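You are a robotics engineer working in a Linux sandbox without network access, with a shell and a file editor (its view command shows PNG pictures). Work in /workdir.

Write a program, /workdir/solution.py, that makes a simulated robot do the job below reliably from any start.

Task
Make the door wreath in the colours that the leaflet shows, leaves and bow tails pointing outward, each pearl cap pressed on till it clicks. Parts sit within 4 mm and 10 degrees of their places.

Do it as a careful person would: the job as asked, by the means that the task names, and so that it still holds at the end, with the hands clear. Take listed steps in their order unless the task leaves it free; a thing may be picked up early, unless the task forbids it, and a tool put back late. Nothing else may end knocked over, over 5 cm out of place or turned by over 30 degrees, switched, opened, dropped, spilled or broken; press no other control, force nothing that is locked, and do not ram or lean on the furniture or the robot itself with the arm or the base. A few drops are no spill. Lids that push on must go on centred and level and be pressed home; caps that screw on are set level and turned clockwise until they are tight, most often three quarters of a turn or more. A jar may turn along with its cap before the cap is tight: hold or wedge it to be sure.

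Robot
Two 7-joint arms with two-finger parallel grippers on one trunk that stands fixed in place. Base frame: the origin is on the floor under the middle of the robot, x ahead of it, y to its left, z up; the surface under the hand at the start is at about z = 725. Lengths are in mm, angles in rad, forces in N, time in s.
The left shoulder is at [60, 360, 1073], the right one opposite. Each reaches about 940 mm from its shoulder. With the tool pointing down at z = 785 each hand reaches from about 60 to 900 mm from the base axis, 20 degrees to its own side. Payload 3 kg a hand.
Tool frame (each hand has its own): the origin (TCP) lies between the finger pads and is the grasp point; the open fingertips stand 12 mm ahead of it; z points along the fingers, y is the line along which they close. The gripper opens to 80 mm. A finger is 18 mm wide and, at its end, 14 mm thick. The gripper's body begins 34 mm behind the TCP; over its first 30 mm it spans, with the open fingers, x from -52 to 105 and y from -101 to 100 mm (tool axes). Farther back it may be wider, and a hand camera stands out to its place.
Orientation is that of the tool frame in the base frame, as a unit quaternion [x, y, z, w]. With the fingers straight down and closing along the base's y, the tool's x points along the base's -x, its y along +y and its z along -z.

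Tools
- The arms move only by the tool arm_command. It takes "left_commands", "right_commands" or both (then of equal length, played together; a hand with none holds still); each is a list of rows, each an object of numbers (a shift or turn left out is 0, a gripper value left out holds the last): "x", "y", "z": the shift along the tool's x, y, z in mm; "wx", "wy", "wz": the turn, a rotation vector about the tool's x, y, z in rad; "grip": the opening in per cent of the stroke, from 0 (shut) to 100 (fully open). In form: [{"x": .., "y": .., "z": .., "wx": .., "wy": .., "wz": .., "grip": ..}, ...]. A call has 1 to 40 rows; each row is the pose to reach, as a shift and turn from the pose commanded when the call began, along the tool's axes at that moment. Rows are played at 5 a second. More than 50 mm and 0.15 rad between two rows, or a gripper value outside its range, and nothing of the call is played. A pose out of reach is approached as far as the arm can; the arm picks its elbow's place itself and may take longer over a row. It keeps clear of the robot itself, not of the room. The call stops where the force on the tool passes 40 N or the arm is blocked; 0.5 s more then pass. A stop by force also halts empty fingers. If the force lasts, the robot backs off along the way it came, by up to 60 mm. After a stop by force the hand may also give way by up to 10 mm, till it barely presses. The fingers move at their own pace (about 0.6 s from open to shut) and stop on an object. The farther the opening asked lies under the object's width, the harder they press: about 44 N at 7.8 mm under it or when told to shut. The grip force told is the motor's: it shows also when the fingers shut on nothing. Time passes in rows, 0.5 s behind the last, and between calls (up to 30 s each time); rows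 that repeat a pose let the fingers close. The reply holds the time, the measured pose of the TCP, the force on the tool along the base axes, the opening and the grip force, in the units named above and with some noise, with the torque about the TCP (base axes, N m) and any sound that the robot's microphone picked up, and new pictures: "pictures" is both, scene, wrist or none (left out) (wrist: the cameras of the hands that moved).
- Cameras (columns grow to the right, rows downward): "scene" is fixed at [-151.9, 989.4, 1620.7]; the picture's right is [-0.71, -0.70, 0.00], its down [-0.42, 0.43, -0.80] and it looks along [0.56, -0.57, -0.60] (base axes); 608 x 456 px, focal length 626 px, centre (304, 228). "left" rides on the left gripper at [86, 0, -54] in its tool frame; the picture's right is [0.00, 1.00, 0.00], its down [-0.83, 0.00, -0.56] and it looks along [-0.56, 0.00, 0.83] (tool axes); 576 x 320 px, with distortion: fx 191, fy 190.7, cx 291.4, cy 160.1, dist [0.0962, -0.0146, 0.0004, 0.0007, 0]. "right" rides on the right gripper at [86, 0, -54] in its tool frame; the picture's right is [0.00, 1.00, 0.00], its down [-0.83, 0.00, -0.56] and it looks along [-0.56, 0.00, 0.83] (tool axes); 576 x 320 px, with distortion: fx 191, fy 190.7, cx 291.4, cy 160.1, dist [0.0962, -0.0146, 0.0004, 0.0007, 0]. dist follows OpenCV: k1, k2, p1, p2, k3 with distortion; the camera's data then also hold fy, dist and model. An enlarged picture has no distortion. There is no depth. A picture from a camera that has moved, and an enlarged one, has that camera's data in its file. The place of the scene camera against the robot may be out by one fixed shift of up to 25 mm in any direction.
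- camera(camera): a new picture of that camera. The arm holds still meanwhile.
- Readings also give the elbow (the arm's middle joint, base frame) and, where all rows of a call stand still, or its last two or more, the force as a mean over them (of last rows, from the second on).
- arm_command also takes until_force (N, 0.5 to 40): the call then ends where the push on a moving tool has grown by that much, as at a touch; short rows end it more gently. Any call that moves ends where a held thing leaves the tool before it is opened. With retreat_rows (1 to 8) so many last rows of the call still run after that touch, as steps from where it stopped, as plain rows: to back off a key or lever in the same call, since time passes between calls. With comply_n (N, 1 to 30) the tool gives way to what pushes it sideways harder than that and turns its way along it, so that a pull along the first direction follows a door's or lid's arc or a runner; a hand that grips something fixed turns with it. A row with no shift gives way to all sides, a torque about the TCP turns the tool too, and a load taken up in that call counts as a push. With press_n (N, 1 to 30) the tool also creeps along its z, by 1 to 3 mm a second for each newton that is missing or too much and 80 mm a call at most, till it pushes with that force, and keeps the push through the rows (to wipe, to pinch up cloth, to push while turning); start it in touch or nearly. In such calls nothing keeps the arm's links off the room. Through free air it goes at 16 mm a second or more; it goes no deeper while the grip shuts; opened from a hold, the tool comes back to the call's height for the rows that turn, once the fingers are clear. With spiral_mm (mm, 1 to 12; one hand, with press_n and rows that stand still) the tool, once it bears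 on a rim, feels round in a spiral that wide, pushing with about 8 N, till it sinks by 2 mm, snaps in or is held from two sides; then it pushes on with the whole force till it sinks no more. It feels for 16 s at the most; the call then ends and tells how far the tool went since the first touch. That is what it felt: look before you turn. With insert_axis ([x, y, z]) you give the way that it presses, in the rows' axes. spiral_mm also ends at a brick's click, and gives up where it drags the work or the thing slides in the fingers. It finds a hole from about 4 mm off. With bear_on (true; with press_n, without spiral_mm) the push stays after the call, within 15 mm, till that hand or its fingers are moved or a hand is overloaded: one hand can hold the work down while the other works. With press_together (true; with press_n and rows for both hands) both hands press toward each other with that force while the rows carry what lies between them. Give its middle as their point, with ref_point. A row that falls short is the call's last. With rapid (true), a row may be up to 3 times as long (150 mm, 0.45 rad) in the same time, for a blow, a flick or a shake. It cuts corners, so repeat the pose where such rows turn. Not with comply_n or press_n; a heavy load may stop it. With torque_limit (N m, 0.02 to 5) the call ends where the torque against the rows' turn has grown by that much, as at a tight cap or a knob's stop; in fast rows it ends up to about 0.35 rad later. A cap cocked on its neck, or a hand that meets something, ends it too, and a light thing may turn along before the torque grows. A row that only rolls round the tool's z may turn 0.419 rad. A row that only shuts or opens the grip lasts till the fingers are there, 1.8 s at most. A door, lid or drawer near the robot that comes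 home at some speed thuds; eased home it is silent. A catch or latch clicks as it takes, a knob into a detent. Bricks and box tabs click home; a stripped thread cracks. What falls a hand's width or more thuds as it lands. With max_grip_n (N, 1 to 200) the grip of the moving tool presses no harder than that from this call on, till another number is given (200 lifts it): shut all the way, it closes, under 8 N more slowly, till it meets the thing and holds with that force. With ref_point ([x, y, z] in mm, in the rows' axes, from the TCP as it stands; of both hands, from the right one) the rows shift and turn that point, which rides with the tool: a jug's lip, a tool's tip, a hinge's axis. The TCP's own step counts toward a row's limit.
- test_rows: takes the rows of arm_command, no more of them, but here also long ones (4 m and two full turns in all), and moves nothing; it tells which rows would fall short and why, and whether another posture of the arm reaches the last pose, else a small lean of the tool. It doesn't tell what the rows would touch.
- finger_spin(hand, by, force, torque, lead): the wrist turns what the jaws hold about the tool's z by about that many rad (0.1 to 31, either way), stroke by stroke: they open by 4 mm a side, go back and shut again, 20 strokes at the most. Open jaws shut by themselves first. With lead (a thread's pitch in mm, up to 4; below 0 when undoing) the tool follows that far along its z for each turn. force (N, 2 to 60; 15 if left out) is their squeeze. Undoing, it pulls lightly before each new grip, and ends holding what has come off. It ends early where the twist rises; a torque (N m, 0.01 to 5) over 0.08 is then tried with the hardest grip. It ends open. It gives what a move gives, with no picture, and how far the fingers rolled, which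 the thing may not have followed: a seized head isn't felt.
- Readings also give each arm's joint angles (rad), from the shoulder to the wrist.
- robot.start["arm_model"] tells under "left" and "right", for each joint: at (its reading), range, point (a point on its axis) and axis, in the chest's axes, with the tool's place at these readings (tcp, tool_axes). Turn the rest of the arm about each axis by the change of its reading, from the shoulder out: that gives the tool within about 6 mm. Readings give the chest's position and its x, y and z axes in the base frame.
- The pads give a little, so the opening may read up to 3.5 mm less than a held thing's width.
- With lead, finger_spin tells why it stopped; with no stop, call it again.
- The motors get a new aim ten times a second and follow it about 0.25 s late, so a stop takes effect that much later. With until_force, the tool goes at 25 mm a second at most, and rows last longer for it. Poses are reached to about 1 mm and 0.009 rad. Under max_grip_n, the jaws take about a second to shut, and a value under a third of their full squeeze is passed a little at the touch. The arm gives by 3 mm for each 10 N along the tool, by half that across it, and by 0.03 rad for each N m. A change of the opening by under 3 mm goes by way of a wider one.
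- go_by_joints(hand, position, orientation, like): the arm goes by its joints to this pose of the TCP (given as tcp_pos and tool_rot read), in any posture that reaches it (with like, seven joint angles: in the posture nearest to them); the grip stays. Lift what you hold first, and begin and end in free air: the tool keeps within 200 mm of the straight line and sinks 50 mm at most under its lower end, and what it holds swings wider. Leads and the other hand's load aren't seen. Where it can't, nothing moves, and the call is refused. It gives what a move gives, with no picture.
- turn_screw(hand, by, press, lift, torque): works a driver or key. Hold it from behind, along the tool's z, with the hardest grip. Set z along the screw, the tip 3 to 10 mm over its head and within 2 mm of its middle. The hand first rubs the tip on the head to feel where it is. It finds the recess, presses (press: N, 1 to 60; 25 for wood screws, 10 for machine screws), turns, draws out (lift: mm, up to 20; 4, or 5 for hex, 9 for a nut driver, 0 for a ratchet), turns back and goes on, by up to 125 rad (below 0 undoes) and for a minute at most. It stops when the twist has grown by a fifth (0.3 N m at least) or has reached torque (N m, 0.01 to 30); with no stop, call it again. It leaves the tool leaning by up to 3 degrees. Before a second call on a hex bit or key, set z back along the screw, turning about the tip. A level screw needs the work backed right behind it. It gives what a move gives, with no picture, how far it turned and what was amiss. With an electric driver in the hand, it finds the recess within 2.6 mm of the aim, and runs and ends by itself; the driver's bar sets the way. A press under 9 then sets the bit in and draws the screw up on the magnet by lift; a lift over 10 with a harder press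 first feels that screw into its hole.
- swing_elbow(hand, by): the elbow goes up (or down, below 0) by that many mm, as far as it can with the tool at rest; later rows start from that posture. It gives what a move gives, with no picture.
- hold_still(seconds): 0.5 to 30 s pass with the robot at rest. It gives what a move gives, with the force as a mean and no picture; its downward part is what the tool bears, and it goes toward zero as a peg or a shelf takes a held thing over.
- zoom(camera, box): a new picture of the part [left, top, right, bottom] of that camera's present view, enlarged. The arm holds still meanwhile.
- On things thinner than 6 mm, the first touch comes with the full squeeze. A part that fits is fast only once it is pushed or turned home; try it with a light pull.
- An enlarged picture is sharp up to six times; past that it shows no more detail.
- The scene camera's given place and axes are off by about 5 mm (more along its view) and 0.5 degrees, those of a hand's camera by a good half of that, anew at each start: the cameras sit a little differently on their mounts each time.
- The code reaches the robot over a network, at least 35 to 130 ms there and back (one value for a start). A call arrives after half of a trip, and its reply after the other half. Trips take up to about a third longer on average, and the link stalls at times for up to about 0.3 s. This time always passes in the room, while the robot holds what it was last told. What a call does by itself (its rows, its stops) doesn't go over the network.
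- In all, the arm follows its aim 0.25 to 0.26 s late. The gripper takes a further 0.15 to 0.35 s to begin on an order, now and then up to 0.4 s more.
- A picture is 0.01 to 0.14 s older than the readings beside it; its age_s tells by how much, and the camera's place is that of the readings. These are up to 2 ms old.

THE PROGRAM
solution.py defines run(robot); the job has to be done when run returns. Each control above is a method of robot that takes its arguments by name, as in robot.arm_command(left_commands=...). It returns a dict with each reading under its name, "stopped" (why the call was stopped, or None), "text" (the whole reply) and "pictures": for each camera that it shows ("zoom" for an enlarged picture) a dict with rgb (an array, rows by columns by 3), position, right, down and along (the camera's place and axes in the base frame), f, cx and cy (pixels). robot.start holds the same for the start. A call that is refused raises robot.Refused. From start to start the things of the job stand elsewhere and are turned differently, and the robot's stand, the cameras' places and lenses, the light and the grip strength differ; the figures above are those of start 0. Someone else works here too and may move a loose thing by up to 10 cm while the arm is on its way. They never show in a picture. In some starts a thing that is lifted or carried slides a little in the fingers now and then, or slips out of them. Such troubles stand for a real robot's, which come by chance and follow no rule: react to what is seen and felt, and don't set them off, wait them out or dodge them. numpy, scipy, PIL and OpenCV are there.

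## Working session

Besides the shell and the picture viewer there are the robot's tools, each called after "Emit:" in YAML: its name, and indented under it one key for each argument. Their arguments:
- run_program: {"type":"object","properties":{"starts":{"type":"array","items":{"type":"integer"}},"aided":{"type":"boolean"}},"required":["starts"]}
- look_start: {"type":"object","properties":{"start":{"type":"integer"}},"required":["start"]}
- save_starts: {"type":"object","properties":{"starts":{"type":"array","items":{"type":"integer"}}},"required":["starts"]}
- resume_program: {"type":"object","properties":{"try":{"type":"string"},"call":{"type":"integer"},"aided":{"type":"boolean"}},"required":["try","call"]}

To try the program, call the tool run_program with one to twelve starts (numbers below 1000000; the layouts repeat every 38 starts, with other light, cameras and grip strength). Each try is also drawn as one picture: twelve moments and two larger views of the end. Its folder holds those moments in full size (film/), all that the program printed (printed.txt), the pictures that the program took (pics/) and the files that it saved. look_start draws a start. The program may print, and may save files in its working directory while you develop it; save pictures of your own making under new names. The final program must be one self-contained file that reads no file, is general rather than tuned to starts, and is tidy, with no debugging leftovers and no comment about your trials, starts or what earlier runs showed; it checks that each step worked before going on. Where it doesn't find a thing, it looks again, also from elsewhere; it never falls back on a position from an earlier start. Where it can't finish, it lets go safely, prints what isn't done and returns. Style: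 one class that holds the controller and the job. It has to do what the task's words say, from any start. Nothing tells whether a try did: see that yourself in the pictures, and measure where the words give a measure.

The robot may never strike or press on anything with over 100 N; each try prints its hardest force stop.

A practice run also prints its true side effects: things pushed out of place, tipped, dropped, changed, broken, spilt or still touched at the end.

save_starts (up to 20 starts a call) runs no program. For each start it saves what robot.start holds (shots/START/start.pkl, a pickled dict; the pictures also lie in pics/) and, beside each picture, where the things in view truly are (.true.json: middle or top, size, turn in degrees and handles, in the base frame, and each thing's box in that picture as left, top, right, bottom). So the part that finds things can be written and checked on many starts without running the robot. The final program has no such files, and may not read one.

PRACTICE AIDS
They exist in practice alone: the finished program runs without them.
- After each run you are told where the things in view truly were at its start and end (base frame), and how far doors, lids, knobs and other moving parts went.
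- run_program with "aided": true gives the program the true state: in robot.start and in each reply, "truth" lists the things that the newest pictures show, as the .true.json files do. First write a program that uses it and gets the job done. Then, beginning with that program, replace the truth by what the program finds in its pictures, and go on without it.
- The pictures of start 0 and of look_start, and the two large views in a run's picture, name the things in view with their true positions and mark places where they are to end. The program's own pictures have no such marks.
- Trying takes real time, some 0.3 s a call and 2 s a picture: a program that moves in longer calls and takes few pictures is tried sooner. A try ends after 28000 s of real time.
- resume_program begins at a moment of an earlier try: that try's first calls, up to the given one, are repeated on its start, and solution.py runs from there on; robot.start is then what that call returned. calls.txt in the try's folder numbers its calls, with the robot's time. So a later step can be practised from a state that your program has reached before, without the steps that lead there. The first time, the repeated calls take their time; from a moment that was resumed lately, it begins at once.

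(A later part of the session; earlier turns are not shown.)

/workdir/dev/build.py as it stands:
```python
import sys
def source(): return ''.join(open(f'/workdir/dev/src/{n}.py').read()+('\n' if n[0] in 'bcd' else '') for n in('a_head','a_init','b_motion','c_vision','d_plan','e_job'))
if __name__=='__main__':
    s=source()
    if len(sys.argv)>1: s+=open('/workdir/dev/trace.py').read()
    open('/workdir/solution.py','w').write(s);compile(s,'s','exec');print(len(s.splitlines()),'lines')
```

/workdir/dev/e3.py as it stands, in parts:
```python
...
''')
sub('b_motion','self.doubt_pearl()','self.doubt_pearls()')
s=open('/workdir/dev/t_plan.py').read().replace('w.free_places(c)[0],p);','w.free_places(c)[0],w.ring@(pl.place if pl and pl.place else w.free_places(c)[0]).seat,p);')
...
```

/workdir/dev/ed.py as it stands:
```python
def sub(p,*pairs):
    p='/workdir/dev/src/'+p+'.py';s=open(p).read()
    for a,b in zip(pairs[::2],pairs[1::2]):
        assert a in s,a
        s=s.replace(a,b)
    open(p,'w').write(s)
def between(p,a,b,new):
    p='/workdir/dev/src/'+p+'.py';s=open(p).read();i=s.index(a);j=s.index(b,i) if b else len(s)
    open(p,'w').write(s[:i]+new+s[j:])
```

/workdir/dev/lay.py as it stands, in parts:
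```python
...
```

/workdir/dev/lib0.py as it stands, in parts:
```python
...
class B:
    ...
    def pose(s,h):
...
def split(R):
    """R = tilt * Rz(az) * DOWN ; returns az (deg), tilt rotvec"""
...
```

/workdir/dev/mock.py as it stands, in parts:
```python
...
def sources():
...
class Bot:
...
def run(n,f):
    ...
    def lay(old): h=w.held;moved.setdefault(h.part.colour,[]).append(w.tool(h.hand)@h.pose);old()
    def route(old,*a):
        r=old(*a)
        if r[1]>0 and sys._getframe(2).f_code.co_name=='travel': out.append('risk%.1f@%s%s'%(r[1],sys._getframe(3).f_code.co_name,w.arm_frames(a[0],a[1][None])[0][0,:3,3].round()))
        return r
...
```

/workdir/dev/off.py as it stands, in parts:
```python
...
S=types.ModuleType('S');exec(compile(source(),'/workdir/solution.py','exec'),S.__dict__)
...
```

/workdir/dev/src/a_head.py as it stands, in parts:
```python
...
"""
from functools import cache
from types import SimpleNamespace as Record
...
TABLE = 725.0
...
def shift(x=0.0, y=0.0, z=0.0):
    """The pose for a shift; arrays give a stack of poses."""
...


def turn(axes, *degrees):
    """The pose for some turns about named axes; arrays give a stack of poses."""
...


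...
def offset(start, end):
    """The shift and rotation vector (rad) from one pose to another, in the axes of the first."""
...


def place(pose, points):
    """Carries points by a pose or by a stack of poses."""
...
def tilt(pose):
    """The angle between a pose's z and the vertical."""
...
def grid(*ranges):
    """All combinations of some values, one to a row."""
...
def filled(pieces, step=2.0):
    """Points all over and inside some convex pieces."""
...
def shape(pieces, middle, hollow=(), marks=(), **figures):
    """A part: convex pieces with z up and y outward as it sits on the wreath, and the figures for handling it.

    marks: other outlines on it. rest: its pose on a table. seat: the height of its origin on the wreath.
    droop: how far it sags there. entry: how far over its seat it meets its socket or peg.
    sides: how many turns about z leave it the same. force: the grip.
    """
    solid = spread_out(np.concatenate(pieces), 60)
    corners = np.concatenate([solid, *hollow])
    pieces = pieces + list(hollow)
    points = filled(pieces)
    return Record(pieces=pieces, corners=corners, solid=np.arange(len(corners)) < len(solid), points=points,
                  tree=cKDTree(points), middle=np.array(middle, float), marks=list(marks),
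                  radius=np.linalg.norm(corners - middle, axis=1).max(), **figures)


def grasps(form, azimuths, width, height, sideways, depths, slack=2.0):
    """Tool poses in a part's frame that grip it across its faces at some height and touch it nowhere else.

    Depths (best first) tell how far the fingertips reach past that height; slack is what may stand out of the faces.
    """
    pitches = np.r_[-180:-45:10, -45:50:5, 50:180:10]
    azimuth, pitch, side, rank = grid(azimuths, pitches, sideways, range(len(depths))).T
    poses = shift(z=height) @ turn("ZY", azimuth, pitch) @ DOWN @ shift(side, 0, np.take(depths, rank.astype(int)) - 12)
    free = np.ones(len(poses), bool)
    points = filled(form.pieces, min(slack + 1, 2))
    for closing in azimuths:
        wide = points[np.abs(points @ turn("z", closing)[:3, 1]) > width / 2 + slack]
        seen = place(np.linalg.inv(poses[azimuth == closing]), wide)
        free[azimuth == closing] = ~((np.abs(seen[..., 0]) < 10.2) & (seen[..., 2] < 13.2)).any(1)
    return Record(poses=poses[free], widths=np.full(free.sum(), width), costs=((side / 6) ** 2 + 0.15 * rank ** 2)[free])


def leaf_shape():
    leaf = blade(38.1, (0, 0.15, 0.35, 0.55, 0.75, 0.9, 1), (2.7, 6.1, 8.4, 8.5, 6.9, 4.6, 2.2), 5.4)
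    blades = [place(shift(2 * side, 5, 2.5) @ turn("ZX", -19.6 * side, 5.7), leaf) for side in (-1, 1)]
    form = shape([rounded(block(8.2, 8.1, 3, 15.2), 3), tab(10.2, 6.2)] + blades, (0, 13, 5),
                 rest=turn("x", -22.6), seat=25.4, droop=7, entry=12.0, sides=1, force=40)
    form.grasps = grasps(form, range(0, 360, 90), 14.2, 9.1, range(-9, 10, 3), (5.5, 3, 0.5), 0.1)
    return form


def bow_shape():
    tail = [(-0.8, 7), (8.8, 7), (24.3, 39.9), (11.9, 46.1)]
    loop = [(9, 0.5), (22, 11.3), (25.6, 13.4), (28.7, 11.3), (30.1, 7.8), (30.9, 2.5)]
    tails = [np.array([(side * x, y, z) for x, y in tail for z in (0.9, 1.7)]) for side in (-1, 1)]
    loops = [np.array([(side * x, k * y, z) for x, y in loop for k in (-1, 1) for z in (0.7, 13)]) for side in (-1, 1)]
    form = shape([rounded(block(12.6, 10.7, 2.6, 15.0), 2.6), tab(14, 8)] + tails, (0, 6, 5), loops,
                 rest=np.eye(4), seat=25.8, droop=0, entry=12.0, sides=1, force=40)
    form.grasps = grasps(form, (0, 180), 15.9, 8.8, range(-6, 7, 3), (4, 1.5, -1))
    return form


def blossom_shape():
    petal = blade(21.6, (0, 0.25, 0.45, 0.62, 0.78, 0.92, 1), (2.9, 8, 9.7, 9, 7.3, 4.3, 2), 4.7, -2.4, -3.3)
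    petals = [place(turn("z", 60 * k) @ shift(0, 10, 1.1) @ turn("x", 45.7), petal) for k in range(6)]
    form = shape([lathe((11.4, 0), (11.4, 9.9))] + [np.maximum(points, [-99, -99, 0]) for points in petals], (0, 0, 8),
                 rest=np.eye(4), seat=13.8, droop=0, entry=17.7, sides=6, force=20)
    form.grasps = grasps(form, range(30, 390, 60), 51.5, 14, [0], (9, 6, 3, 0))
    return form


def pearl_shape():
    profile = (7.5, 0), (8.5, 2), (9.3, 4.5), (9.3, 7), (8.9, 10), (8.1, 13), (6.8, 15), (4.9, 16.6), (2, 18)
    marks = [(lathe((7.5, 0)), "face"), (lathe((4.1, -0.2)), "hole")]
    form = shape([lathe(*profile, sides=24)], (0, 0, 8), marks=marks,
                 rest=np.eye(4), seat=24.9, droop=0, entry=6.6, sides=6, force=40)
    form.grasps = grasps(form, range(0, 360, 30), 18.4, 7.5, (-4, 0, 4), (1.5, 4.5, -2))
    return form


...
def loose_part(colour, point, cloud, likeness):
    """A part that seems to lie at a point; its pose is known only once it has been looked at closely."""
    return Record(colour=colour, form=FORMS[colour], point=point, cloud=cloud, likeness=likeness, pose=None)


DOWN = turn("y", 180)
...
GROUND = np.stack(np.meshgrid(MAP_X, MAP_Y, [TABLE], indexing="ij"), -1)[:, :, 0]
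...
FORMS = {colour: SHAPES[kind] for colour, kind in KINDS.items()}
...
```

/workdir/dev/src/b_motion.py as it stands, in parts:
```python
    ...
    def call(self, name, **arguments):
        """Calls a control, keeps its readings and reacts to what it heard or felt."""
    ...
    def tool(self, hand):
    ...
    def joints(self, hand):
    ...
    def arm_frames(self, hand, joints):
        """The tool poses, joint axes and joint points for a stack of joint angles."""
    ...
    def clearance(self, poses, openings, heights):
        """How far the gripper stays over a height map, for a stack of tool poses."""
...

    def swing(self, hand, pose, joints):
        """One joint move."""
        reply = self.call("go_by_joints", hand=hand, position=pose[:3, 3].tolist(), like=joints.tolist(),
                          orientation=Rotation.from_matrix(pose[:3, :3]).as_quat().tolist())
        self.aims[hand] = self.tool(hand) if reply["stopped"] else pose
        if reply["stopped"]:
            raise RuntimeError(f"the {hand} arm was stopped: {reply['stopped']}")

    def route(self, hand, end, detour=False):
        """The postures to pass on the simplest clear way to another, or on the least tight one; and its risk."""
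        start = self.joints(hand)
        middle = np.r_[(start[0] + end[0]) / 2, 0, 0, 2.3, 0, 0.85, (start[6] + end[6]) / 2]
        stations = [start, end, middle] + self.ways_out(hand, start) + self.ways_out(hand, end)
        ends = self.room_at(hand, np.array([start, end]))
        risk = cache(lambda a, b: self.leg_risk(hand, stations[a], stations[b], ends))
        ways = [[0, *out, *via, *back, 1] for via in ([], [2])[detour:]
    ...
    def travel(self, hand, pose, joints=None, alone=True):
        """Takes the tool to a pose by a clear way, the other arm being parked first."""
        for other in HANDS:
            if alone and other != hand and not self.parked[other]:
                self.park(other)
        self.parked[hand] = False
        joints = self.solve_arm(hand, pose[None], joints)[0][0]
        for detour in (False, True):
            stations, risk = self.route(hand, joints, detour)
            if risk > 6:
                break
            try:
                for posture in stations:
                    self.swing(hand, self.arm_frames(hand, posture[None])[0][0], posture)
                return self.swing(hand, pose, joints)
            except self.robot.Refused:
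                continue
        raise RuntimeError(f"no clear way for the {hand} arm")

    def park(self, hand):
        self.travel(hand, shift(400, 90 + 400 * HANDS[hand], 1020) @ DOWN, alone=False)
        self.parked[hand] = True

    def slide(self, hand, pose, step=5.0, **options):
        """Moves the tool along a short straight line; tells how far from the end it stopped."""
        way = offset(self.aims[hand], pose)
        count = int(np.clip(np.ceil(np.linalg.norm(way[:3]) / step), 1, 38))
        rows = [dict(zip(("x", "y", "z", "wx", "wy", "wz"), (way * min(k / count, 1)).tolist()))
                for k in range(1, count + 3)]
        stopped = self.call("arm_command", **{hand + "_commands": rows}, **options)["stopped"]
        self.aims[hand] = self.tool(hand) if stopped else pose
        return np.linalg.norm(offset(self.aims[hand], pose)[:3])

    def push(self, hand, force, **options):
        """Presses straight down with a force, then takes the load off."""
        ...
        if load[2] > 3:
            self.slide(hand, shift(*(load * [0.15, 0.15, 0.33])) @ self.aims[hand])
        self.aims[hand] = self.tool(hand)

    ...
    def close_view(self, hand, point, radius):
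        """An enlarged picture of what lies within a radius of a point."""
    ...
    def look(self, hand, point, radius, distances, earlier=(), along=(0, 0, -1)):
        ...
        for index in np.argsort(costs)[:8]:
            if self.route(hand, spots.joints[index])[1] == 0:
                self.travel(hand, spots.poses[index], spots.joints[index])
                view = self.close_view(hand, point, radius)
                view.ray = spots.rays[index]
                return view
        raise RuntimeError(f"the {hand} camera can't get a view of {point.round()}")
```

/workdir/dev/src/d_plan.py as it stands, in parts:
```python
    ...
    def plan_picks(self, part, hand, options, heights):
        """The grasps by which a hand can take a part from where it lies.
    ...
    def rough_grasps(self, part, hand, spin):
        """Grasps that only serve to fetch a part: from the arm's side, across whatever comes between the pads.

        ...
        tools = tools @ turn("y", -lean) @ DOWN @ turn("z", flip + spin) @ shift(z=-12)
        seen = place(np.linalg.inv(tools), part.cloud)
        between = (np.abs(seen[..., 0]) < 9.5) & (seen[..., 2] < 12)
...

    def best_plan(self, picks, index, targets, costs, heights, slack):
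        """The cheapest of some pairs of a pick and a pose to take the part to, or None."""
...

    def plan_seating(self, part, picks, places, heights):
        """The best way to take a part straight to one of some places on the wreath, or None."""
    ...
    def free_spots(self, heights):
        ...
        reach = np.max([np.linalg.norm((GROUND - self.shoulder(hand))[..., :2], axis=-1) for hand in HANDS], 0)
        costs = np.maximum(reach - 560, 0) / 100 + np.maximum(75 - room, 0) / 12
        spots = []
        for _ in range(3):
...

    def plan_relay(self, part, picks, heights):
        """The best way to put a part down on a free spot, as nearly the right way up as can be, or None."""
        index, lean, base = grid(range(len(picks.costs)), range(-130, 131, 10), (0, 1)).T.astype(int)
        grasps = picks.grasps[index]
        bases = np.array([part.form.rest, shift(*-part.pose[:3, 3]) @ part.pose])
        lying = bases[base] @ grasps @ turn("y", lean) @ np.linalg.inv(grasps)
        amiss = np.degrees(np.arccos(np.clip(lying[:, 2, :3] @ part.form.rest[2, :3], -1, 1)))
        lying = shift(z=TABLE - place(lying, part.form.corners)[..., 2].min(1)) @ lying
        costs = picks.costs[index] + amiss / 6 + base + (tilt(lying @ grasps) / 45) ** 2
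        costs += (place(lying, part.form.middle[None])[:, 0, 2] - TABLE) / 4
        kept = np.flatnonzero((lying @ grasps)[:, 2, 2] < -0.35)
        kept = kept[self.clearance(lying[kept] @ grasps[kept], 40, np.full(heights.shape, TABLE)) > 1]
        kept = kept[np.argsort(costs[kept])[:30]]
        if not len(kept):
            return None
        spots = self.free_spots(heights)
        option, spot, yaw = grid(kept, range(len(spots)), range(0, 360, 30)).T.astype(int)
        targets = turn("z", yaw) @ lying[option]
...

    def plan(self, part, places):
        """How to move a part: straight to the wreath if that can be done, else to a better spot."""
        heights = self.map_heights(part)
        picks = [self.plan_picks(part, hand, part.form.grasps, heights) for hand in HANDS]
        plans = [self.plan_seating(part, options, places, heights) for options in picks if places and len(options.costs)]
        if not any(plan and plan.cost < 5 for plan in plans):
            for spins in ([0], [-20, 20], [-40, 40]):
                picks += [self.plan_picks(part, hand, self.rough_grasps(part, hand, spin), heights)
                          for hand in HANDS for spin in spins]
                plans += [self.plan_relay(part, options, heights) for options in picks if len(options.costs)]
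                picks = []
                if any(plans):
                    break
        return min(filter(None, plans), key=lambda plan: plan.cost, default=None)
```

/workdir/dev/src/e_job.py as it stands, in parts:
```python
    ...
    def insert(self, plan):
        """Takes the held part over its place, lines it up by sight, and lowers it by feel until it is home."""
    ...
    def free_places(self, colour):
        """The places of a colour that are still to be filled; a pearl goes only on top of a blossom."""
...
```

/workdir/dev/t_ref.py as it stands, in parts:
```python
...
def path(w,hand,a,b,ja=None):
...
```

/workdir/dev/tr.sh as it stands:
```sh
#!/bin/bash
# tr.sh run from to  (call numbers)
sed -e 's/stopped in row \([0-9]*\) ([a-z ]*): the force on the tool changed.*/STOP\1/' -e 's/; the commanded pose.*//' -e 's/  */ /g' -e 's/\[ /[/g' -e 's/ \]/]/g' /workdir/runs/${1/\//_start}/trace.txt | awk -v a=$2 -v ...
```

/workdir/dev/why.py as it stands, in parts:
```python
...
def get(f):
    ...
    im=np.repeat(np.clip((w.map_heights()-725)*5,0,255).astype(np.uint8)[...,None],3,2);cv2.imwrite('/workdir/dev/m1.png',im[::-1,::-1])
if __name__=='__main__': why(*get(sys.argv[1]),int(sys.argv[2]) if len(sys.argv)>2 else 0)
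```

```bash
cd /workdir && dev/tr.sh 014/63 306 319 170; dev/tr.sh 014/68 502 515 170; grep -h -B3 -A1 "passed its limit" runs/014_start{68,48,58}/trace.txt | grep -v "fit " | cut -c1-150
```

```text
-- #306 pink blossom True clock 533 cpu 46
 fit 61 locate yellow [708. 393.3 737.] q0.93 [706.6 390.2 733.1] y18 t0 low 733.0 truth-fit [0.3 -0.5 0.5] y48.0 t0
PLAN #312 yellow left to 4 cost 0.1 w 52 tilt 0/0 grasp [-0. 0. 17.] y150 t180 target [639.9 142.5 738.8] y21 t0
 #313 pick/set_opening l [724.4 393.9 804.8] F [-0.5 0.2 0.2] w 63.3 
 fit 62 pick q0.94 [0.1 0.1 0.2 0.2 0.4 0.] truth-fit [0.2 -0.6 0.2] y48.0 t0
 fit 63 pick q0.99 [0.3 0. -0.3 0.1 -0. -0.1] truth-fit [-0.1 -0.7 0.5] y48.0 t0
 #317 pick/slide l [706.5 391. 752.5] F [-0.2 -0.3 -0.9] w 63.3 STOP10
 #318 withdraw/slide l [706.4 391.3 797.2] F [-1.2 -0.3 0.3] w 63.3 
TROUBLE #318 yellow blossom: the fingers met something on the way in ['move_a_part', 'carry', 'pick']
-- #318 yellow blossom False clock 558 cpu 48
 fit 64 locate yellow [455.8 559.2 737.] q0.90 [455.6 558.5 725.3] y16 t2 low 725.0 truth-fit [0.4 0.1 0.3] y166.0 t0
-- #502 purple blossom True clock 840 cpu 63
 fit 86 locate purple [656.3 392.1 737.] q0.96 [653.7 391.8 733.7] y64 t1 low 733.5 truth-fit [-0.4 -0.1 -0.1] y-146.0 t0
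PLAN #508 purple left to -6 cost 0.1 w 52 tilt 1/0 grasp [0. 0. 17.] y90 t180 target [593.1 150.8 738.8] y62 t0
 #509 pick/set_opening l [672.7 393.1 805.] F [-0.5 0.2 0.2] w 63.5 
 fit 87 pick q0.94 [-0.1 0.1 -0. 0.8 -0.1 -0.] truth-fit [-0.4 0. -0.1] y-146.0 t0
 fit 88 pick q0.96 [-0.2 -0.4 -0.6 0.2 0.3 0.1] truth-fit [-0.7 0.4 0.5] y-146.0 t0
 #513 pick/slide l [653.2 392.4 752.7] F [-0.1 0.2 -0.4] w 63.5 STOP11
 #514 withdraw/slide l [653. 392.4 797.5] F [0.2 -0.6 -0.1] w 63.5 
TROUBLE #514 purple blossom: the fingers met something on the way in ['move_a_part', 'carry', 'pick']
-- #514 purple blossom False clock 863 cpu 64
 fit 89 locate purple [653.5 391.8 741.7] q0.96 [653.6 391.7 733.4] y64 t1 low 733.2 truth-fit [-0.3 0.1 0.2] y-146.0 t0
  #302 pick/slide r [ 887.1 -116.5  751.5] F [-0.5  0.  -0.5] w 29.3 
  #303 <genexpr>/set_opening r [ 888.1 -116.4  753.8] F [ 0.  -0.3  1.4] w 18.6 stopped in row 1 (right hand): the force on the tool passed its limit 
  #304 <genexpr>/set_opening r [ 887.8 -116.4  753.4] F [ 1.  -0.3  0.6] w 18.7 
--
     dt 2.6 ["left joints allow a turn about the tool's z of: [5.411, -2.094]", 'stops so far: 1, the hardest at 40 N']
  #420 push/settle l [433.3 166.4 757.1] F [-1.5  1.2  7.6] w 50.4 
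  #421 push/slide l [433.3 166.3 757.2] F [0.2 0.  2.2] w 50.4 
  #422 insert/push l [437.3 169.2 756.5] F [ 0.7 -0.3  0.2] w 50.4 stopped in row 10 (left hand): the force on the tool passed its limit at 40 N (the 
     dt 13.5 ["left joints allow a turn about the tool's z of: [5.411, -2.094]", 'the left tool went since the first touch: [4.1, 2.9, -0.8]', 'stops 
  #423 push/settle l [437.2 169.2 756.5] F [-0.9  0.4 -0.4] w 50.4 
--
  #364 pick/set_opening l [660.8 420.3 804.9] F [-0.1  0.   0.3] w 63.4 
  #368 pick/slide l [642.  415.3 752.3] F [-0.4 -0.1  0.4] w 63.4 stopped in row 11 (left hand): the force on the tool passed its limit at 40 N (the r
  #369 <genexpr>/set_opening l [642.  415.4 752.3] F [ 0.6  0.6 -0.1] w 50.5 
--
     dt 2.6 ["right joints allow a turn about the tool's z of: [2.443, -4.363]"]
  #955 push/settle r [582.8 -46.9 768.3] F [-6.  -3.9 12.7] w 16.9 
  #956 push/slide r [582.7 -47.  768.3] F [0.9 1.6 3.7] w 16.9 
  #957 let_go/set_opening r [581.9 -48.4 767.4] F [ 0.4 -0.1  0.4] w 27.2 stopped in row 1 (right hand): the force on the tool passed its limit at 40 
  #958 withdraw/slide r [582.2 -48.4 812.4] F [ 1.3 -0.5 -0.1] w 28.1 
```

```bash
cd /workdir && dev/tr.sh 014/61 536 575 170 | grep -v "settle"; dev/tr.sh 014/46 262 282 150| grep -v "settle"; dev/tr.sh 014/61 166 176 150| grep -v "settle"
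```

```text
 #536 travel/swing l [606.4 95.5 802.6] F [-1.1 -0.4 0.2] w 17.1 
 fit 119 measure_held q0.93 [0.3 0. -1.7 -0.1 0. -0.] 
 fit 120 follow_ring q0.85 [-0.1 0.3 0. 0. -0. 0.] 
 #541 insert/slide l [605. 92.9 777.5] F [0.4 -0.5 -0.5] w 17.1 
 #542 insert/slide l [605.5 93.9 769.1] F [1. 0.5 1.9] w 16.7 STOP12
 #543 insert/push l [606. 93.3 767.6] F [-3.9 4.8 12.6] w 16.7 
 dt 2.6 ["left joints allow a turn about the tool's z of: [5.411, -1.571]"]
 #545 push/slide l [605.5 93.6 767.7] F [-0.4 1.7 6.4] w 16.7 
 #546 insert/push l [604. 97.4 767.4] F [-0.7 -0.6 8.1] w 16.9 
 dt 16.7 ["left joints allow a turn about the tool's z of: [5.411, -1.571]", 'the left tool went since the first touch: [-1.6, 3.4, -0.3]']
 #548 push/slide l [603.6 97.2 768.2] F [0.7 -0.9 5.] w 16.9 
 #549 let_go/set_opening l [603.5 97.2 768.] F [0.5 -0.3 -0.3] w 26.9 
 #550 withdraw/slide l [602.1 99. 811.] F [0.5 -0.4 -0.1] w 26.9 
 fit 121 follow_ring q0.76 [3.2 1.6 0. 0. -0. 0.1] 
 fit 122 check_place q0.93 [0.1 -0.5 1.1 0. -0. 0.] 
TROUBLE #552 white pearl: it doesn't seem to be home ['move_a_part', 'carry']
-- #552 white pearl False clock 957 cpu 80
 fit 123 locate white [603.7 97.5 757.9] q1.00 [603.8 98.3 751.5] y-98 t0 low 751.5 
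 #559 click_pearl/set_opening r [399.8 -310.1 1019.9] F [0.9 -0.9 0.2] w 0.0 
 #562 click_pearl/slide r [604.7 98.5 781.4] F [0. -0.7 0.1] w 0.0 STOP15
 #563 click_pearl/push r [604.9 98.7 781.2] F [-8.4 -7.4 21.1] w 0.0 
 dt 2.6 ["right joints allow a turn about the tool's z of: [4.538, -1.92]"]
 #565 push/slide r [604.7 98.5 781.3] F [0.7 1. 7.4] w 0.0 
 #566 withdraw/slide r [602.1 97.6 822.1] F [-0.3 -0.7 0.4] w 0.0 
-- #566 white pearl True clock 986 cpu 82
 fit 124 locate white [535.3 528.8 737.] q1.00 [535.7 529.5 725.] y-119 t0 low 725.0 truth-fit [0.5 0.4 -0.] y-20.0 t0
PLAN #573 white left to 6 cost 0.4 w 18 tilt 0/0 grasp [0. -0. 18.] y-60 t180 target [623.4 12.9 749.9] y-163 t0
 #574 pick/set_opening l [563. 521.1 801.3] F [0.5 0.3 0.2] w 30.0 
 fit 125 pick q1.00 [0. 0. 0.1 -0. -0. 0.] truth-fit [0.5 0.5 -0.1] y-20.0 t0
 fit 126 pick q1.00 [0.1 -0.1 0.2 -0.1 -0. 0.] truth-fit [0.6 0.5 -0.3] y-20.0 t0
 #262 pick/slide r [445.9 312.8 743.] F [-0.4 -0.1 0.3] w 63.1 
 #263 <genexpr>/set_opening r [445.8 312.8 743.] F [0.2 -0.5 0.7] w 50.1 
 #264 pick/slide r [445.8 313.8 787.] F [0. -0.3 -0.8] w 50.1 
 #265 travel/swing r [561.9 170.5 790.7] F [-0.2 0.5 -0.2] w 50.1 
 fit 50 measure_held q0.94 [-0.5 0. -0.6 -0.3 3.5 -0.4] truth-fit [-0.7 -0.7 -0.4] y-109.0 t1
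 fit 51 follow_ring q0.87 [-0.1 0.5 0. 0. 0. -0.2] 
 #270 insert/slide r [562.5 170.4 777.5] F [-0.2 1. -0.1] w 50.1 
 #271 insert/slide r [562.2 170.9 757.7] F [0.2 0.3 0.5] w 50.1 STOP20
 #272 insert/push r [562.7 171.4 757.5] F [-1.9 -2. 6.9] w 50.1 
 dt 2.6 ["right joints allow a turn about the tool's z of: [4.887, -1.396]"]
 #274 push/slide r [563. 171.3 757.3] F [0.3 -0.2 2.2] w 50.1 
 #275 insert/push r [555.7 176.2 756.6] F [-4.4 -3.5 9.6] w 50.1 
 dt 12.6 ["right joints allow a turn about the tool's z of: [4.887, -1.396]", 'the right tool went since the first touch: [-7.1, 4.9, -0.7]']
 #277 push/slide r [555.9 176.1 756.6] F [-1.4 0.9 2.9] w 50.1 
 #278 let_go/set_opening r [556.1 175.2 755.7] F [-0.2 0. -0.2] w 60.5 
 #279 withdraw/slide r [558.8 175.1 801.5] F [0.7 -0.2 -0.1] w 60.5 
 fit 52 follow_ring q0.16 [-2.6 3.4 0. 0. 0. -1.] 
 fit 53 follow_ring q0.70 [5.3 6.7 0. 0. -0. 0.] 
 fit 54 check_place q0.74 [0.2 0.4 1. 1. -0.8 -1.2] truth-fit [0.3 -0. -0.2] y-111.0 t0
-- #281 pink blossom True clock 479 cpu 41
 fit 55 locate pink [761.6 598. 737.] q0.87 [760.4 597.8 725.5] y-162 t2 low 725.2 truth-fit [-0. 0.5 0.1] y-132.0 t0
 #170 insert/slide r [451.7 -30.9 785.] F [-0.4 0.1 1.4] w 13.3 
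 #171 insert/slide r [453.7 -30.5 777.6] F [-0.9 -0.5 0.6] w 13.3 STOP8
 #172 insert/push r [453.2 -30. 772.] F [-0.4 -0.7 0.5] w 13.3 
 dt 2.6 ["right joints allow a turn about the tool's z of: [2.793, -4.363]"]
 #174 insert/push r [453. -31.1 769.1] F [2.3 1.8 8.2] w 13.3 
 dt 17.2 ["right joints allow a turn about the tool's z of: [2.793, -4.363]", 'the right tool went since the first touch: [-0.4, -1.2, 0.0]']
 #176 push/slide r [450.6 -31.4 769.5] F [1.1 -0.3 -0.2] w 13.3 
```

```bash
cd /workdir && dev/tr.sh 014/61 543 566 170 | grep  "heard\|settle"; grep -h "heard" runs/01[34]_*/trace.txt | sed -e 's/  */ /g' | awk '{print $2, $NF}' | sort | uniq -c; grep -h "heard: snap" runs/01[34]_*/trace.txt | grep -o "F \[[^]]*\]" | sed 's/[][F]//g' | awk '{print int($3)}' | sort -n | uniq -c | tr '\n' ';'
```

```text
 #544 push/settle l [606. 93.3 767.6] F [-4.5 3.6 13.4] w 16.7 
 #547 push/settle l [604. 97.4 767.4] F [-2.3 -0.5 8.4] w 16.9 
      1 click_pearl/slide snap
     82 insert/push snap
     14 0;      7 1;      8 12;     29 13;     21 14;      4 15;
```

```bash
cd /workdir && cat /sys/fs/cgroup/memory.events /sys/fs/cgroup/memory.peak /sys/fs/cgroup/memory.max 2>&1 | tr '\n' ' '; dmesg 2>/dev/null | tail -5; free -m; cat runs/014_start42/printed.txt; OMP_NUM_THREADS=1 /usr/bin/time -v python dev/mock.py 4 2>&1 | grep -E "legs|Maximum res|done"; OMP_NUM_THREADS=1 python -c "
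import sys,resource;sys.path.insert(0,'dev')
import off;print(resource.getrusage(0).ru_maxrss//1024)
import mock;mock.run(4,mock.sources()[4]);print(resource.getrusage(0).ru_maxrss//1024)"
```

```text
cat: /sys/fs/cgroup/memory.events: No such file or directory cat: /sys/fs/cgroup/memory.peak: No such file or directory cat: /sys/fs/cgroup/memory.max: No such file or directory                total        used        free      shared  buff/cache   available
Mem:            3984         363        3507          13         349        3621
Swap:              0           0           0
green leaf: no clear way for the left arm
316
The wreath is done.
4 legs 141 40s g:r-3(3.4)
369
```

```bash
cd /workdir && OMP_NUM_THREADS=1 python -c "
import sys,resource,glob,time;sys.path.insert(0,'dev')
from why import *
import tracemalloc
print(resource.getrusage(0).ru_maxrss//1024)
for f in ['runs/014_start51/fits/030_plan.pkl','runs/014_start51/fits/008_plan.pkl','runs/014_start44/fits/065_plan.pkl']:
    w,p=get(f);tracemalloc.start();t=time.time();w.plan(p,w.free_places(p.colour));print(f,len(p.cloud),tracemalloc.get_traced_memory()[1]>>20,resource.getrusage(0).ru_maxrss//1024,time.time()-t);tracemalloc.stop()
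tracemalloc.start();import importlib,off;importlib.reload(off);print('import',[x>>20 for x in tracemalloc.get_traced_memory()])
"
```

```text
317
runs/014_start51/fits/030_plan.pkl 1346 224 356 2.6582465171813965
runs/014_start51/fits/008_plan.pkl 1346 224 363 5.6811683177948
runs/014_start44/fits/065_plan.pkl 2297 380 522 6.6829142570495605
import [13, 217]
```

```bash
cd /workdir && cp -r dev/src dev/src_014 && python - <<'E'
import sys;sys.path.insert(0,'dev')
from ed import *
between('a_head','    free = np.ones(len(poses), bool)','def leaf_shape','''    points = filled(form.pieces, min(slack + 1, 2))
    wide = {way: points[np.abs(points @ turn("z", way)[:3, 1]) > width / 2 + slack] for way in azimuths}
    seen = (place(np.linalg.inv(pose), wide[way]) for pose, way in zip(poses, azimuth))
    free = np.array([not ((np.abs(rest[:, 0]) < 10.2) & (rest[:, 2] < 13.2)).any() for rest in seen])
    costs = (side / 6) ** 2 + 0.15 * rank ** 2
    return Record(poses=poses[free], widths=np.full(free.sum(), width), costs=costs[free], height=height)


''')
sub('a_head','rest=turn("x", -22.6), seat=25.4','rests=turn("x", [-22.6, -11, 0]), seat=25.4',
'rest=np.eye(4), seat=25.8','rests=turn("x", [0]), seat=25.8','rest=np.eye(4), seat=13.8','rests=turn("x", [0]), seat=13.8',
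'rest=np.eye(4), seat=24.9','rests=turn("y", [0, -80]), seat=24.9','(9, 6, 3, 0))','(9, 6))',
'marks: other outlines on it. rest: its pose on a table. seat: the height of its origin on the wreath.',
'marks: other outlines on it. rests: poses that it can be put down in, best first. seat: its height on the wreath.',
'''    return Record(colour=colour, form=FORMS[colour], point=point, cloud=cloud, likeness=likeness, pose=None)''',
'''    return Record(colour=colour, form=FORMS[colour], point=point, cloud=cloud, likeness=likeness, pose=None, moves=0)''')

between('b_motion','    def swing(self','    def route(','''    def swing(self, hand, pose, joints):
        """One joint move; a short one that is refused is made along a straight line instead."""
        try:
            stopped = self.call("go_by_joints", hand=hand, position=pose[:3, 3].tolist(), like=joints.tolist(),
                                orientation=Rotation.from_matrix(pose[:3, :3]).as_quat().tolist())["stopped"]
        except self.robot.Refused:
            if np.abs(joints - self.joints(hand)).max() > 0.5:
                raise
            self.slide(hand, pose, step=10, until_force=10)
            stopped = np.linalg.norm(offset(self.tool(hand), pose)[:3]) > 4 and "it fell short"
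        self.aims[hand] = self.tool(hand) if stopped else pose
        if stopped:
            raise RuntimeError(f"the {hand} arm was stopped: {stopped}")

''')
between('b_motion','            if risk > 6:','    def push(','''            if risk > 6:
                raise RuntimeError(f"no clear way for the {hand} arm")
            try:
                for posture in stations:
                    self.swing(hand, self.arm_frames(hand, posture[None])[0][0], posture)
                return self.swing(hand, pose, joints)
            except self.robot.Refused:
                if detour:
                    raise

    def park(self, hand):
        self.travel(hand, shift(390, 80 + 400 * HANDS[hand], 1170) @ DOWN, alone=False)
        self.parked[hand] = True

    def slide(self, hand, pose, step=5.0, ease=1, **options):
        """Moves the tool along a short straight line, slowing down if eased; tells how far from the end it stopped."""
        way = offset(self.aims[hand], pose)
        count = int(np.clip(np.ceil(ease * max(np.linalg.norm(way[:3]) / step, np.linalg.norm(way[3:]) / 0.1)), 1, 38))
        shares = 1 - np.maximum(1 - np.arange(1, count + 3) / count, 0) ** ease
        rows = [dict(zip(("x", "y", "z", "wx", "wy", "wz"), (way * share).tolist())) for share in shares]
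        stopped = self.call("arm_command", **{hand + "_commands": rows}, **options)["stopped"]
        self.aims[hand] = self.tool(hand) if stopped else pose
        return np.linalg.norm(offset(self.aims[hand], pose)[:3])

''')
sub('b_motion','[0.15, 0.15, 0.33]','[0.15, 0.15, 0.43]','''            if self.route(hand, spots.joints[index])[1] == 0:
                self.travel(hand, spots.poses[index], spots.joints[index])
                view = self.close_view(hand, point, radius)
                view.ray = spots.rays[index]
                return view
''','''            if self.route(hand, spots.joints[index])[1] == 0:
                with suppress(self.robot.Refused):
                    self.travel(hand, spots.poses[index], spots.joints[index])
                    view = self.close_view(hand, point, radius)
                    view.ray = spots.rays[index]
                    return view
''')
sub('a_head','from functools import cache','from contextlib import suppress\nfrom functools import cache')

between('d_plan','        seen = place(np.linalg.inv(tools), part.cloud)','    def best_plan','''        pinches = [self.pinch(chunk, part.cloud) for chunk in np.array_split(tools, 20)]
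        contacts, counts = (np.concatenate(values) for values in zip(*pinches))
        middles, spans = contacts.mean(1), contacts[:, 1] - contacts[:, 0]
        skew = np.hypot(spans[:, 0], spans[:, 2]) / np.maximum(spans[:, 1], 1)
        at_edge = np.maximum(np.abs(contacts[..., [0, 2]] - [0, 3]) - 6, 0).sum((1, 2))
        costs = 2 + 8 * skew ** 2 + at_edge / 3 + np.abs(back) / 20
        good = (counts > 40) & (spans[:, 1] > 8) & (spans[:, 1] < 64) & (skew < 0.5) & (at_edge < 9)
        good &= contacts[..., 2].max(1) < 9.5
        poses = np.linalg.inv(part.pose) @ tools[good] @ shift(y=middles[good, 1])
        return Record(poses=poses, widths=spans[good, 1] + 2, costs=costs[good])

    @staticmethod
    def pinch(tools, cloud):
        """Where the two pads would meet a cloud of points, in the tool frame, and how many points lie between them."""
        seen = place(np.linalg.inv(tools), cloud)
        between = (np.abs(seen[..., 0]) < 9.5) & (seen[..., 2] < 12)
        weights = np.stack([np.exp(side * seen[..., 1]) * between + 1e-40 for side in (-1, 1)], 1)
        return weights / weights.sum(2, keepdims=True) @ seen, between.sum(1)

    @staticmethod
    def levelled_grasps(part):
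        """Those of a part's own grasps that would close at a slant, set level; they serve to roll it over."""
        options = part.form.grasps
        closing = (part.pose @ options.poses)[:, :3, 1]
        heading, slant = np.degrees([np.arctan2(closing[:, 1], closing[:, 0]), np.arcsin(closing[:, 2].clip(-1, 1))])
        pivots = shift(*(part.pose @ shift(z=options.height))[:3, 3]) @ turn("z", heading)
        tools = pivots @ turn("y", slant) @ np.linalg.inv(pivots) @ part.pose @ options.poses
        kept = (np.abs(slant) > 5) & (np.abs(slant) < 28)
        return Record(poses=np.linalg.inv(part.pose) @ tools[kept], widths=options.widths[kept] + 2,
                      costs=options.costs[kept] / 2 + 1)

''')
between('d_plan','    def plan_relay','        kept = np.flatnonzero((lying','''    def plan_relay(self, part, picks, heights):
        """The best way to put a part down on a free spot, as nearly the right way up as it will rest, or None.

        Letting it go in a pose that it won't keep is a last resort.
        """
        index, lean, base = grid(range(len(picks.costs)), range(-130, 131, 5), (0, -1)).T.astype(int)
        grasps = picks.grasps[index]
        rests = np.r_[part.form.rests, [shift(*-part.pose[:3, 3]) @ part.pose]]
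        lying = rests[base] @ grasps @ turn("y", lean) @ np.linalg.inv(grasps)
        apart, amiss = (np.degrees(np.arccos(np.clip(poses[:, 2, :3] @ rests[:, 2, :3].T, -1, 1)))
                        for poses in (lying, rests))
        worth = amiss[0] / 6 + np.r_[np.zeros(len(rests) - 1), 1 + 3 * part.moves]
        costs = np.minimum((worth + (apart / 6) ** 2).min(1), 10 + apart[:, 0] / 6)
        lying = shift(z=TABLE - place(lying, part.form.corners)[..., 2].min(1)) @ lying
        costs += picks.costs[index] + (tilt(lying @ grasps) / 45) ** 2
        costs += (place(lying, part.form.middle[None])[:, 0, 2] - TABLE) / 4
''')
sub('d_plan','''        kept = kept[self.clearance(lying[kept] @ grasps[kept], 40, np.full(heights.shape, TABLE)) > 1]
        kept = kept[np.argsort(costs[kept])[:30]]
''','''        kept = kept[np.argsort(costs[kept])[:4000]]
        kept = kept[self.clearance(lying[kept] @ grasps[kept], 40, np.full(heights.shape, TABLE)) > 1][:30]
''','''        costs = np.maximum(reach - 560, 0) / 100 + np.maximum(75 - room, 0) / 12
''','''        costs = np.maximum(np.abs(reach - 570) - 20, 0) / 100 + np.maximum(75 - room, 0) / 12
        costs += np.maximum(450 - GROUND[..., 0], 0) / 60
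''')
between('d_plan','        picks = [self.plan_picks(part, hand, part.form.grasps',None,'''        picks = [self.plan_picks(part, hand, part.form.grasps, heights) for hand in HANDS]
        plans = [self.plan_seating(part, options, places, heights) for options in picks if places and len(options.costs)]
        if not any(plan and plan.cost < 5 + 3 * part.moves for plan in plans):
            picks += [self.plan_picks(part, hand, self.levelled_grasps(part), heights) for hand in HANDS]
            for spins in ([0], [-20, 20], [-40, 40]):
                picks += [self.plan_picks(part, hand, self.rough_grasps(part, hand, spin), heights)
                          for hand in HANDS for spin in spins]
                plans += [self.plan_relay(part, options, heights) for options in picks if len(options.costs)]
                picks = []
                if any(plans):
                    break
        return min(filter(None, plans), key=lambda plan: plan.cost, default=None)
''')
E
cat > dev/t_rel.py <<'E'
import sys;sys.path.insert(0,'dev')
from why import *
import tracemalloc
def desc(p,r):
    if r is None: return 'NONE'
    u=r.target[2,:3];return '%s %s c%.1f w%.0f tilt %.0f/%.0f up(%.0f,%.0f) z%.2f grasp %s closing %s'%(r.hand,r.place.step if r.place else 'R',r.cost,r.width,S.tilt(p.pose@r.grasp),S.tilt(r.target@r.grasp),*np.degrees(np.arcsin(u[:2])),u[2],r.grasp[:3,3].round(1),r.grasp[:3,1].round(2))
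if __name__=='__main__':
  for a in sys.argv[1:]:
    r,ks=a.split(':')
    for k in ks.split(','):
        w,p=get('runs/%s/fits/%03d_plan.pkl'%(r.replace('/','_start'),int(k)));p.moves=0;w.setbacks=[];t=time.time()
        print(r,k,p.point.round(),'t%.0f'%np.degrees(np.arccos(p.pose[2,2])),desc(p,w.plan(p,w.free_places(p.colour))),'%.1fs'%(time.time()-t))
E
ls runs/014_start51/fits/ | grep plan | tr '\n' ' '; OMP_NUM_THREADS=1 python dev/t_rel.py 014/51:5,8,11,14,17,20,30,47,50,53,63,73 014/48:96,99,141
```

```text
005_plan.pkl 008_plan.pkl 011_plan.pkl 014_plan.pkl 017_plan.pkl 020_plan.pkl 030_plan.pkl 047_plan.pkl 050_plan.pkl 053_plan.pkl 063_plan.pkl 073_plan.pkl 076_plan.pkl 079_plan.pkl 082_plan.pkl 014/51 5 [ 618. -128.  739.] t90 left R c15.0 w13 tilt 22/63 up(11,-15) z0.95 grasp [ 8.7 -1.9 25.3] closing [-0.31  0.9   0.31] 4.1s
014/51 8 [644.  43. 738.] t91 left R c11.8 w14 tilt 30/58 up(9,-19) z0.93 grasp [ 8.4 -0.6 22.6] closing [-0.3   0.92  0.25] 4.2s
014/51 11 [472.  73. 739.] t91 left R c16.3 w16 tilt 21/59 up(10,3) z0.98 grasp [ 7.3  2.5 21.5] closing [-0.33  0.94  0.  ] 4.5s
014/51 14 [453.  71. 738.] t91 left R c15.8 w14 tilt 22/63 up(12,-19) z0.92 grasp [ 8.7 -2.8 24.2] closing [-0.28  0.88  0.38] 6.1s
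014/51 17 [472.  75. 738.] t91 left R c16.4 w16 tilt 21/59 up(10,3) z0.98 grasp [ 7.3  2.5 21.5] closing [-0.33  0.94  0.01] 4.5s
014/51 20 [456.  72. 738.] t91 left R c16.2 w14 tilt 22/63 up(13,-21) z0.91 grasp [ 8.9 -2.9 23.8] closing [-0.29  0.87  0.41] 4.6s
014/51 30 [ 630. -256.  746.] t89 right R c24.4 w29 tilt 10/10 up(-70,20) z0.01 grasp [-10.7   2.    3.6] closing [-0.16 -0.47  0.87] 1.8s
014/51 47 [ 764. -443.  739.] t90 right R c23.7 w51 tilt 10/10 up(-71,19) z-0.00 grasp [-4.2 19.6  8.7] closing [-0.32 -0.93 -0.15] 2.5s
014/51 50 [449. 268. 739.] t90 left R c16.0 w16 tilt 20/60 up(-9,3) z0.99 grasp [-7.3  2.5 21.5] closing [-0.32 -0.95  0.  ] 4.7s
014/51 53 [432. 265. 738.] t90 right R c16.4 w16 tilt 20/60 up(-10,3) z0.98 grasp [-7.3  2.5 21.5] closing [-0.33 -0.95 -0.  ] 4.0s
014/51 63 [476.  75. 745.] t91 left R c16.0 w14 tilt 22/63 up(1,6) z1.00 grasp [-0.1  9.5 24.5] closing [-1.   -0.    0.01] 3.1s
014/51 73 [ 630. -255.  746.] t91 right R c24.7 w29 tilt 10/10 up(-70,20) z-0.01 grasp [-10.6   2.    3.3] closing [-0.18 -0.47  0.87] 1.8s
014/48 96 [696. 285. 735.] t129 left R c16.8 w18 tilt 19/30 up(80,-0) z0.17 grasp [ 9.9 -0.   3.9] closing [-0. -1.  0.] 5.4s
014/48 99 [388. -40. 734.] t130 right R c17.3 w18 tilt 10/40 up(80,0) z0.17 grasp [9.1 0.  2.3] closing [0. 1. 0.] 7.3s
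014/48 141 [451. -29. 734.] t79 left R c5.4 w18 tilt 34/45 up(-0,0) z1.00 grasp [ 9.9  0.  17.4] closing [0. 1. 0.] 4.3s
```

```bash
cd /workdir && python - <<'E'
import sys;sys.path.insert(0,'dev')
from ed import *
sub('a_head','np.r_[-180:-45:10, -45:50:5, 50:180:10]','np.r_[-180:-80:10, -80:80:5, 80:180:10]','range(-9, 10, 3), (5.5, 3, 0.5), 0.1)','(-11, -9, -6, -3, 0, 3, 6, 9, 11), (5.5, 3, 0.5), 0.1)',
'rests=turn("x", [-22.6, -11, 0])','rests=turn("x", [-22.6, -15, -8, 0])')
between('d_plan','        index, lean, base = grid(range(len(picks.costs))','        if not len(kept):','''        index, lean, base = grid(range(len(picks.costs)), range(-130, 131, 5), (0, -1)).T.astype(int)
        rests = np.r_[part.form.rests, [shift(*-part.pose[:3, 3]) @ part.pose]]
        tools = rests[base] @ picks.grasps[index] @ turn("y", lean)
        index, tools = index[tools[:, 2, 2] < -0.35], tools[tools[:, 2, 2] < -0.35]
        lying = tools @ np.linalg.inv(picks.grasps)[index]
        apart, amiss = (np.degrees(np.arccos(np.clip(poses[:, 2, :3] @ rests[:, 2, :3].T, -1, 1)))
                        for poses in (lying, rests))
        worth = np.maximum(amiss[0] - 25, 0) / 6 + np.r_[np.zeros(len(rests) - 1), 1 + 3 * part.moves]
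        costs = np.minimum((worth + (apart / 4) ** 2).min(1), 8 + apart[:, 0] / 6)
        costs += picks.costs[index] + (tilt(tools) / 45) ** 2
        kept = np.argsort(costs)[:4000]
        index, tools, lying, costs = index[kept], tools[kept], lying[kept], costs[kept]
        lowest = place(lying, part.form.corners)[..., 2].min(1)
        gap = np.maximum(1 + lowest - self.clearance(tools, 40, np.zeros(heights.shape)), 0)
        lying = shift(z=TABLE + gap - lowest) @ lying
        costs += gap / 3 + (place(lying, part.form.middle[None])[:, 0, 2] - TABLE) / 4
        kept = np.flatnonzero(gap < 6)
        kept = kept[np.argsort(costs[kept])[:30]]
''')
E
OMP_NUM_THREADS=1 python dev/t_rel.py 014/51:5,8,11,14,17,20,30,47,50,53,63,73 014/48:96,99,141; sed -i 's/return .%s %s c%.1f/return "%s %s c%.1f/;s/closing %s.%(/closing %s"%(/' dev/t_rel.py
```

```text
014/51 5 [ 618. -128.  739.] t90 left R c11.6 w16 tilt 25/60 up(5,2) z1.00 grasp [ 6.3  2.1 22.1] closing [-0.33  0.95  0.  ] 3.7s
014/51 8 [644.  43. 738.] t91 left R c11.3 w14 tilt 30/60 up(5,-13) z0.97 grasp [ 8.4 -0.6 22.6] closing [-0.3   0.92  0.25] 3.9s
014/51 11 [472.  73. 739.] t91 left R c11.8 w16 tilt 26/64 up(1,0) z1.00 grasp [ 6.3  2.1 22.1] closing [-0.33  0.94  0.  ] 3.6s
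014/51 14 [453.  71. 738.] t91 left R c13.6 w16 tilt 21/64 up(5,2) z1.00 grasp [ 6.7  2.1 23.4] closing [-0.31  0.95  0.  ] 6.7s
014/51 17 [472.  75. 738.] t91 left R c13.4 w16 tilt 21/64 up(6,2) z0.99 grasp [ 6.7  2.3 23.4] closing [-0.33  0.94  0.01] 6.6s
014/51 20 [456.  72. 738.] t91 left R c13.7 w16 tilt 21/64 up(5,2) z1.00 grasp [ 7.3  2.4 21.5] closing [-0.32  0.95  0.  ] 6.7s
014/51 30 [ 630. -256.  746.] t89 right R c20.2 w29 tilt 10/10 up(-70,20) z0.01 grasp [-10.7   2.    3.6] closing [-0.16 -0.47  0.87] 2.4s
014/51 47 [ 764. -443.  739.] t90 right R c19.1 w16 tilt 0/0 up(-71,19) z-0.00 grasp [-8.5  2.9 20.1] closing [0.33 0.95 0.  ] 3.7s
014/51 50 [449. 268. 739.] t90 left R c11.3 w16 tilt 25/60 up(-5,2) z1.00 grasp [-6.3  2.2 22.1] closing [-0.32 -0.95  0.  ] 5.1s
014/51 53 [432. 265. 738.] t90 right R c12.0 w16 tilt 25/60 up(-5,2) z1.00 grasp [-6.3  2.1 22.1] closing [-0.33 -0.95 -0.  ] 4.7s
014/51 63 [476.  75. 745.] t91 left R c13.0 w14 tilt 22/66 up(-0,2) z1.00 grasp [-0.1  9.5 24.5] closing [-1.   -0.    0.01] 5.4s
014/51 73 [ 630. -255.  746.] t91 right R c20.6 w29 tilt 10/10 up(-70,20) z-0.01 grasp [-10.6   2.    3.3] closing [-0.18 -0.47  0.87] 2.1s
014/48 96 [696. 285. 735.] t129 left R c12.7 w18 tilt 19/30 up(80,-0) z0.17 grasp [ 9.9 -0.   3.9] closing [-0. -1.  0.] 5.5s
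014/48 99 [388. -40. 734.] t130 right R c13.1 w18 tilt 10/40 up(80,0) z0.17 grasp [9.1 0.  2.3] closing [0. 1. 0.] 7.8s
014/48 141 [451. -29. 734.] t79 left R c5.4 w18 tilt 34/45 up(-0,0) z1.00 grasp [ 9.9  0.  17.4] closing [0. 1. 0.] 5.2s
```

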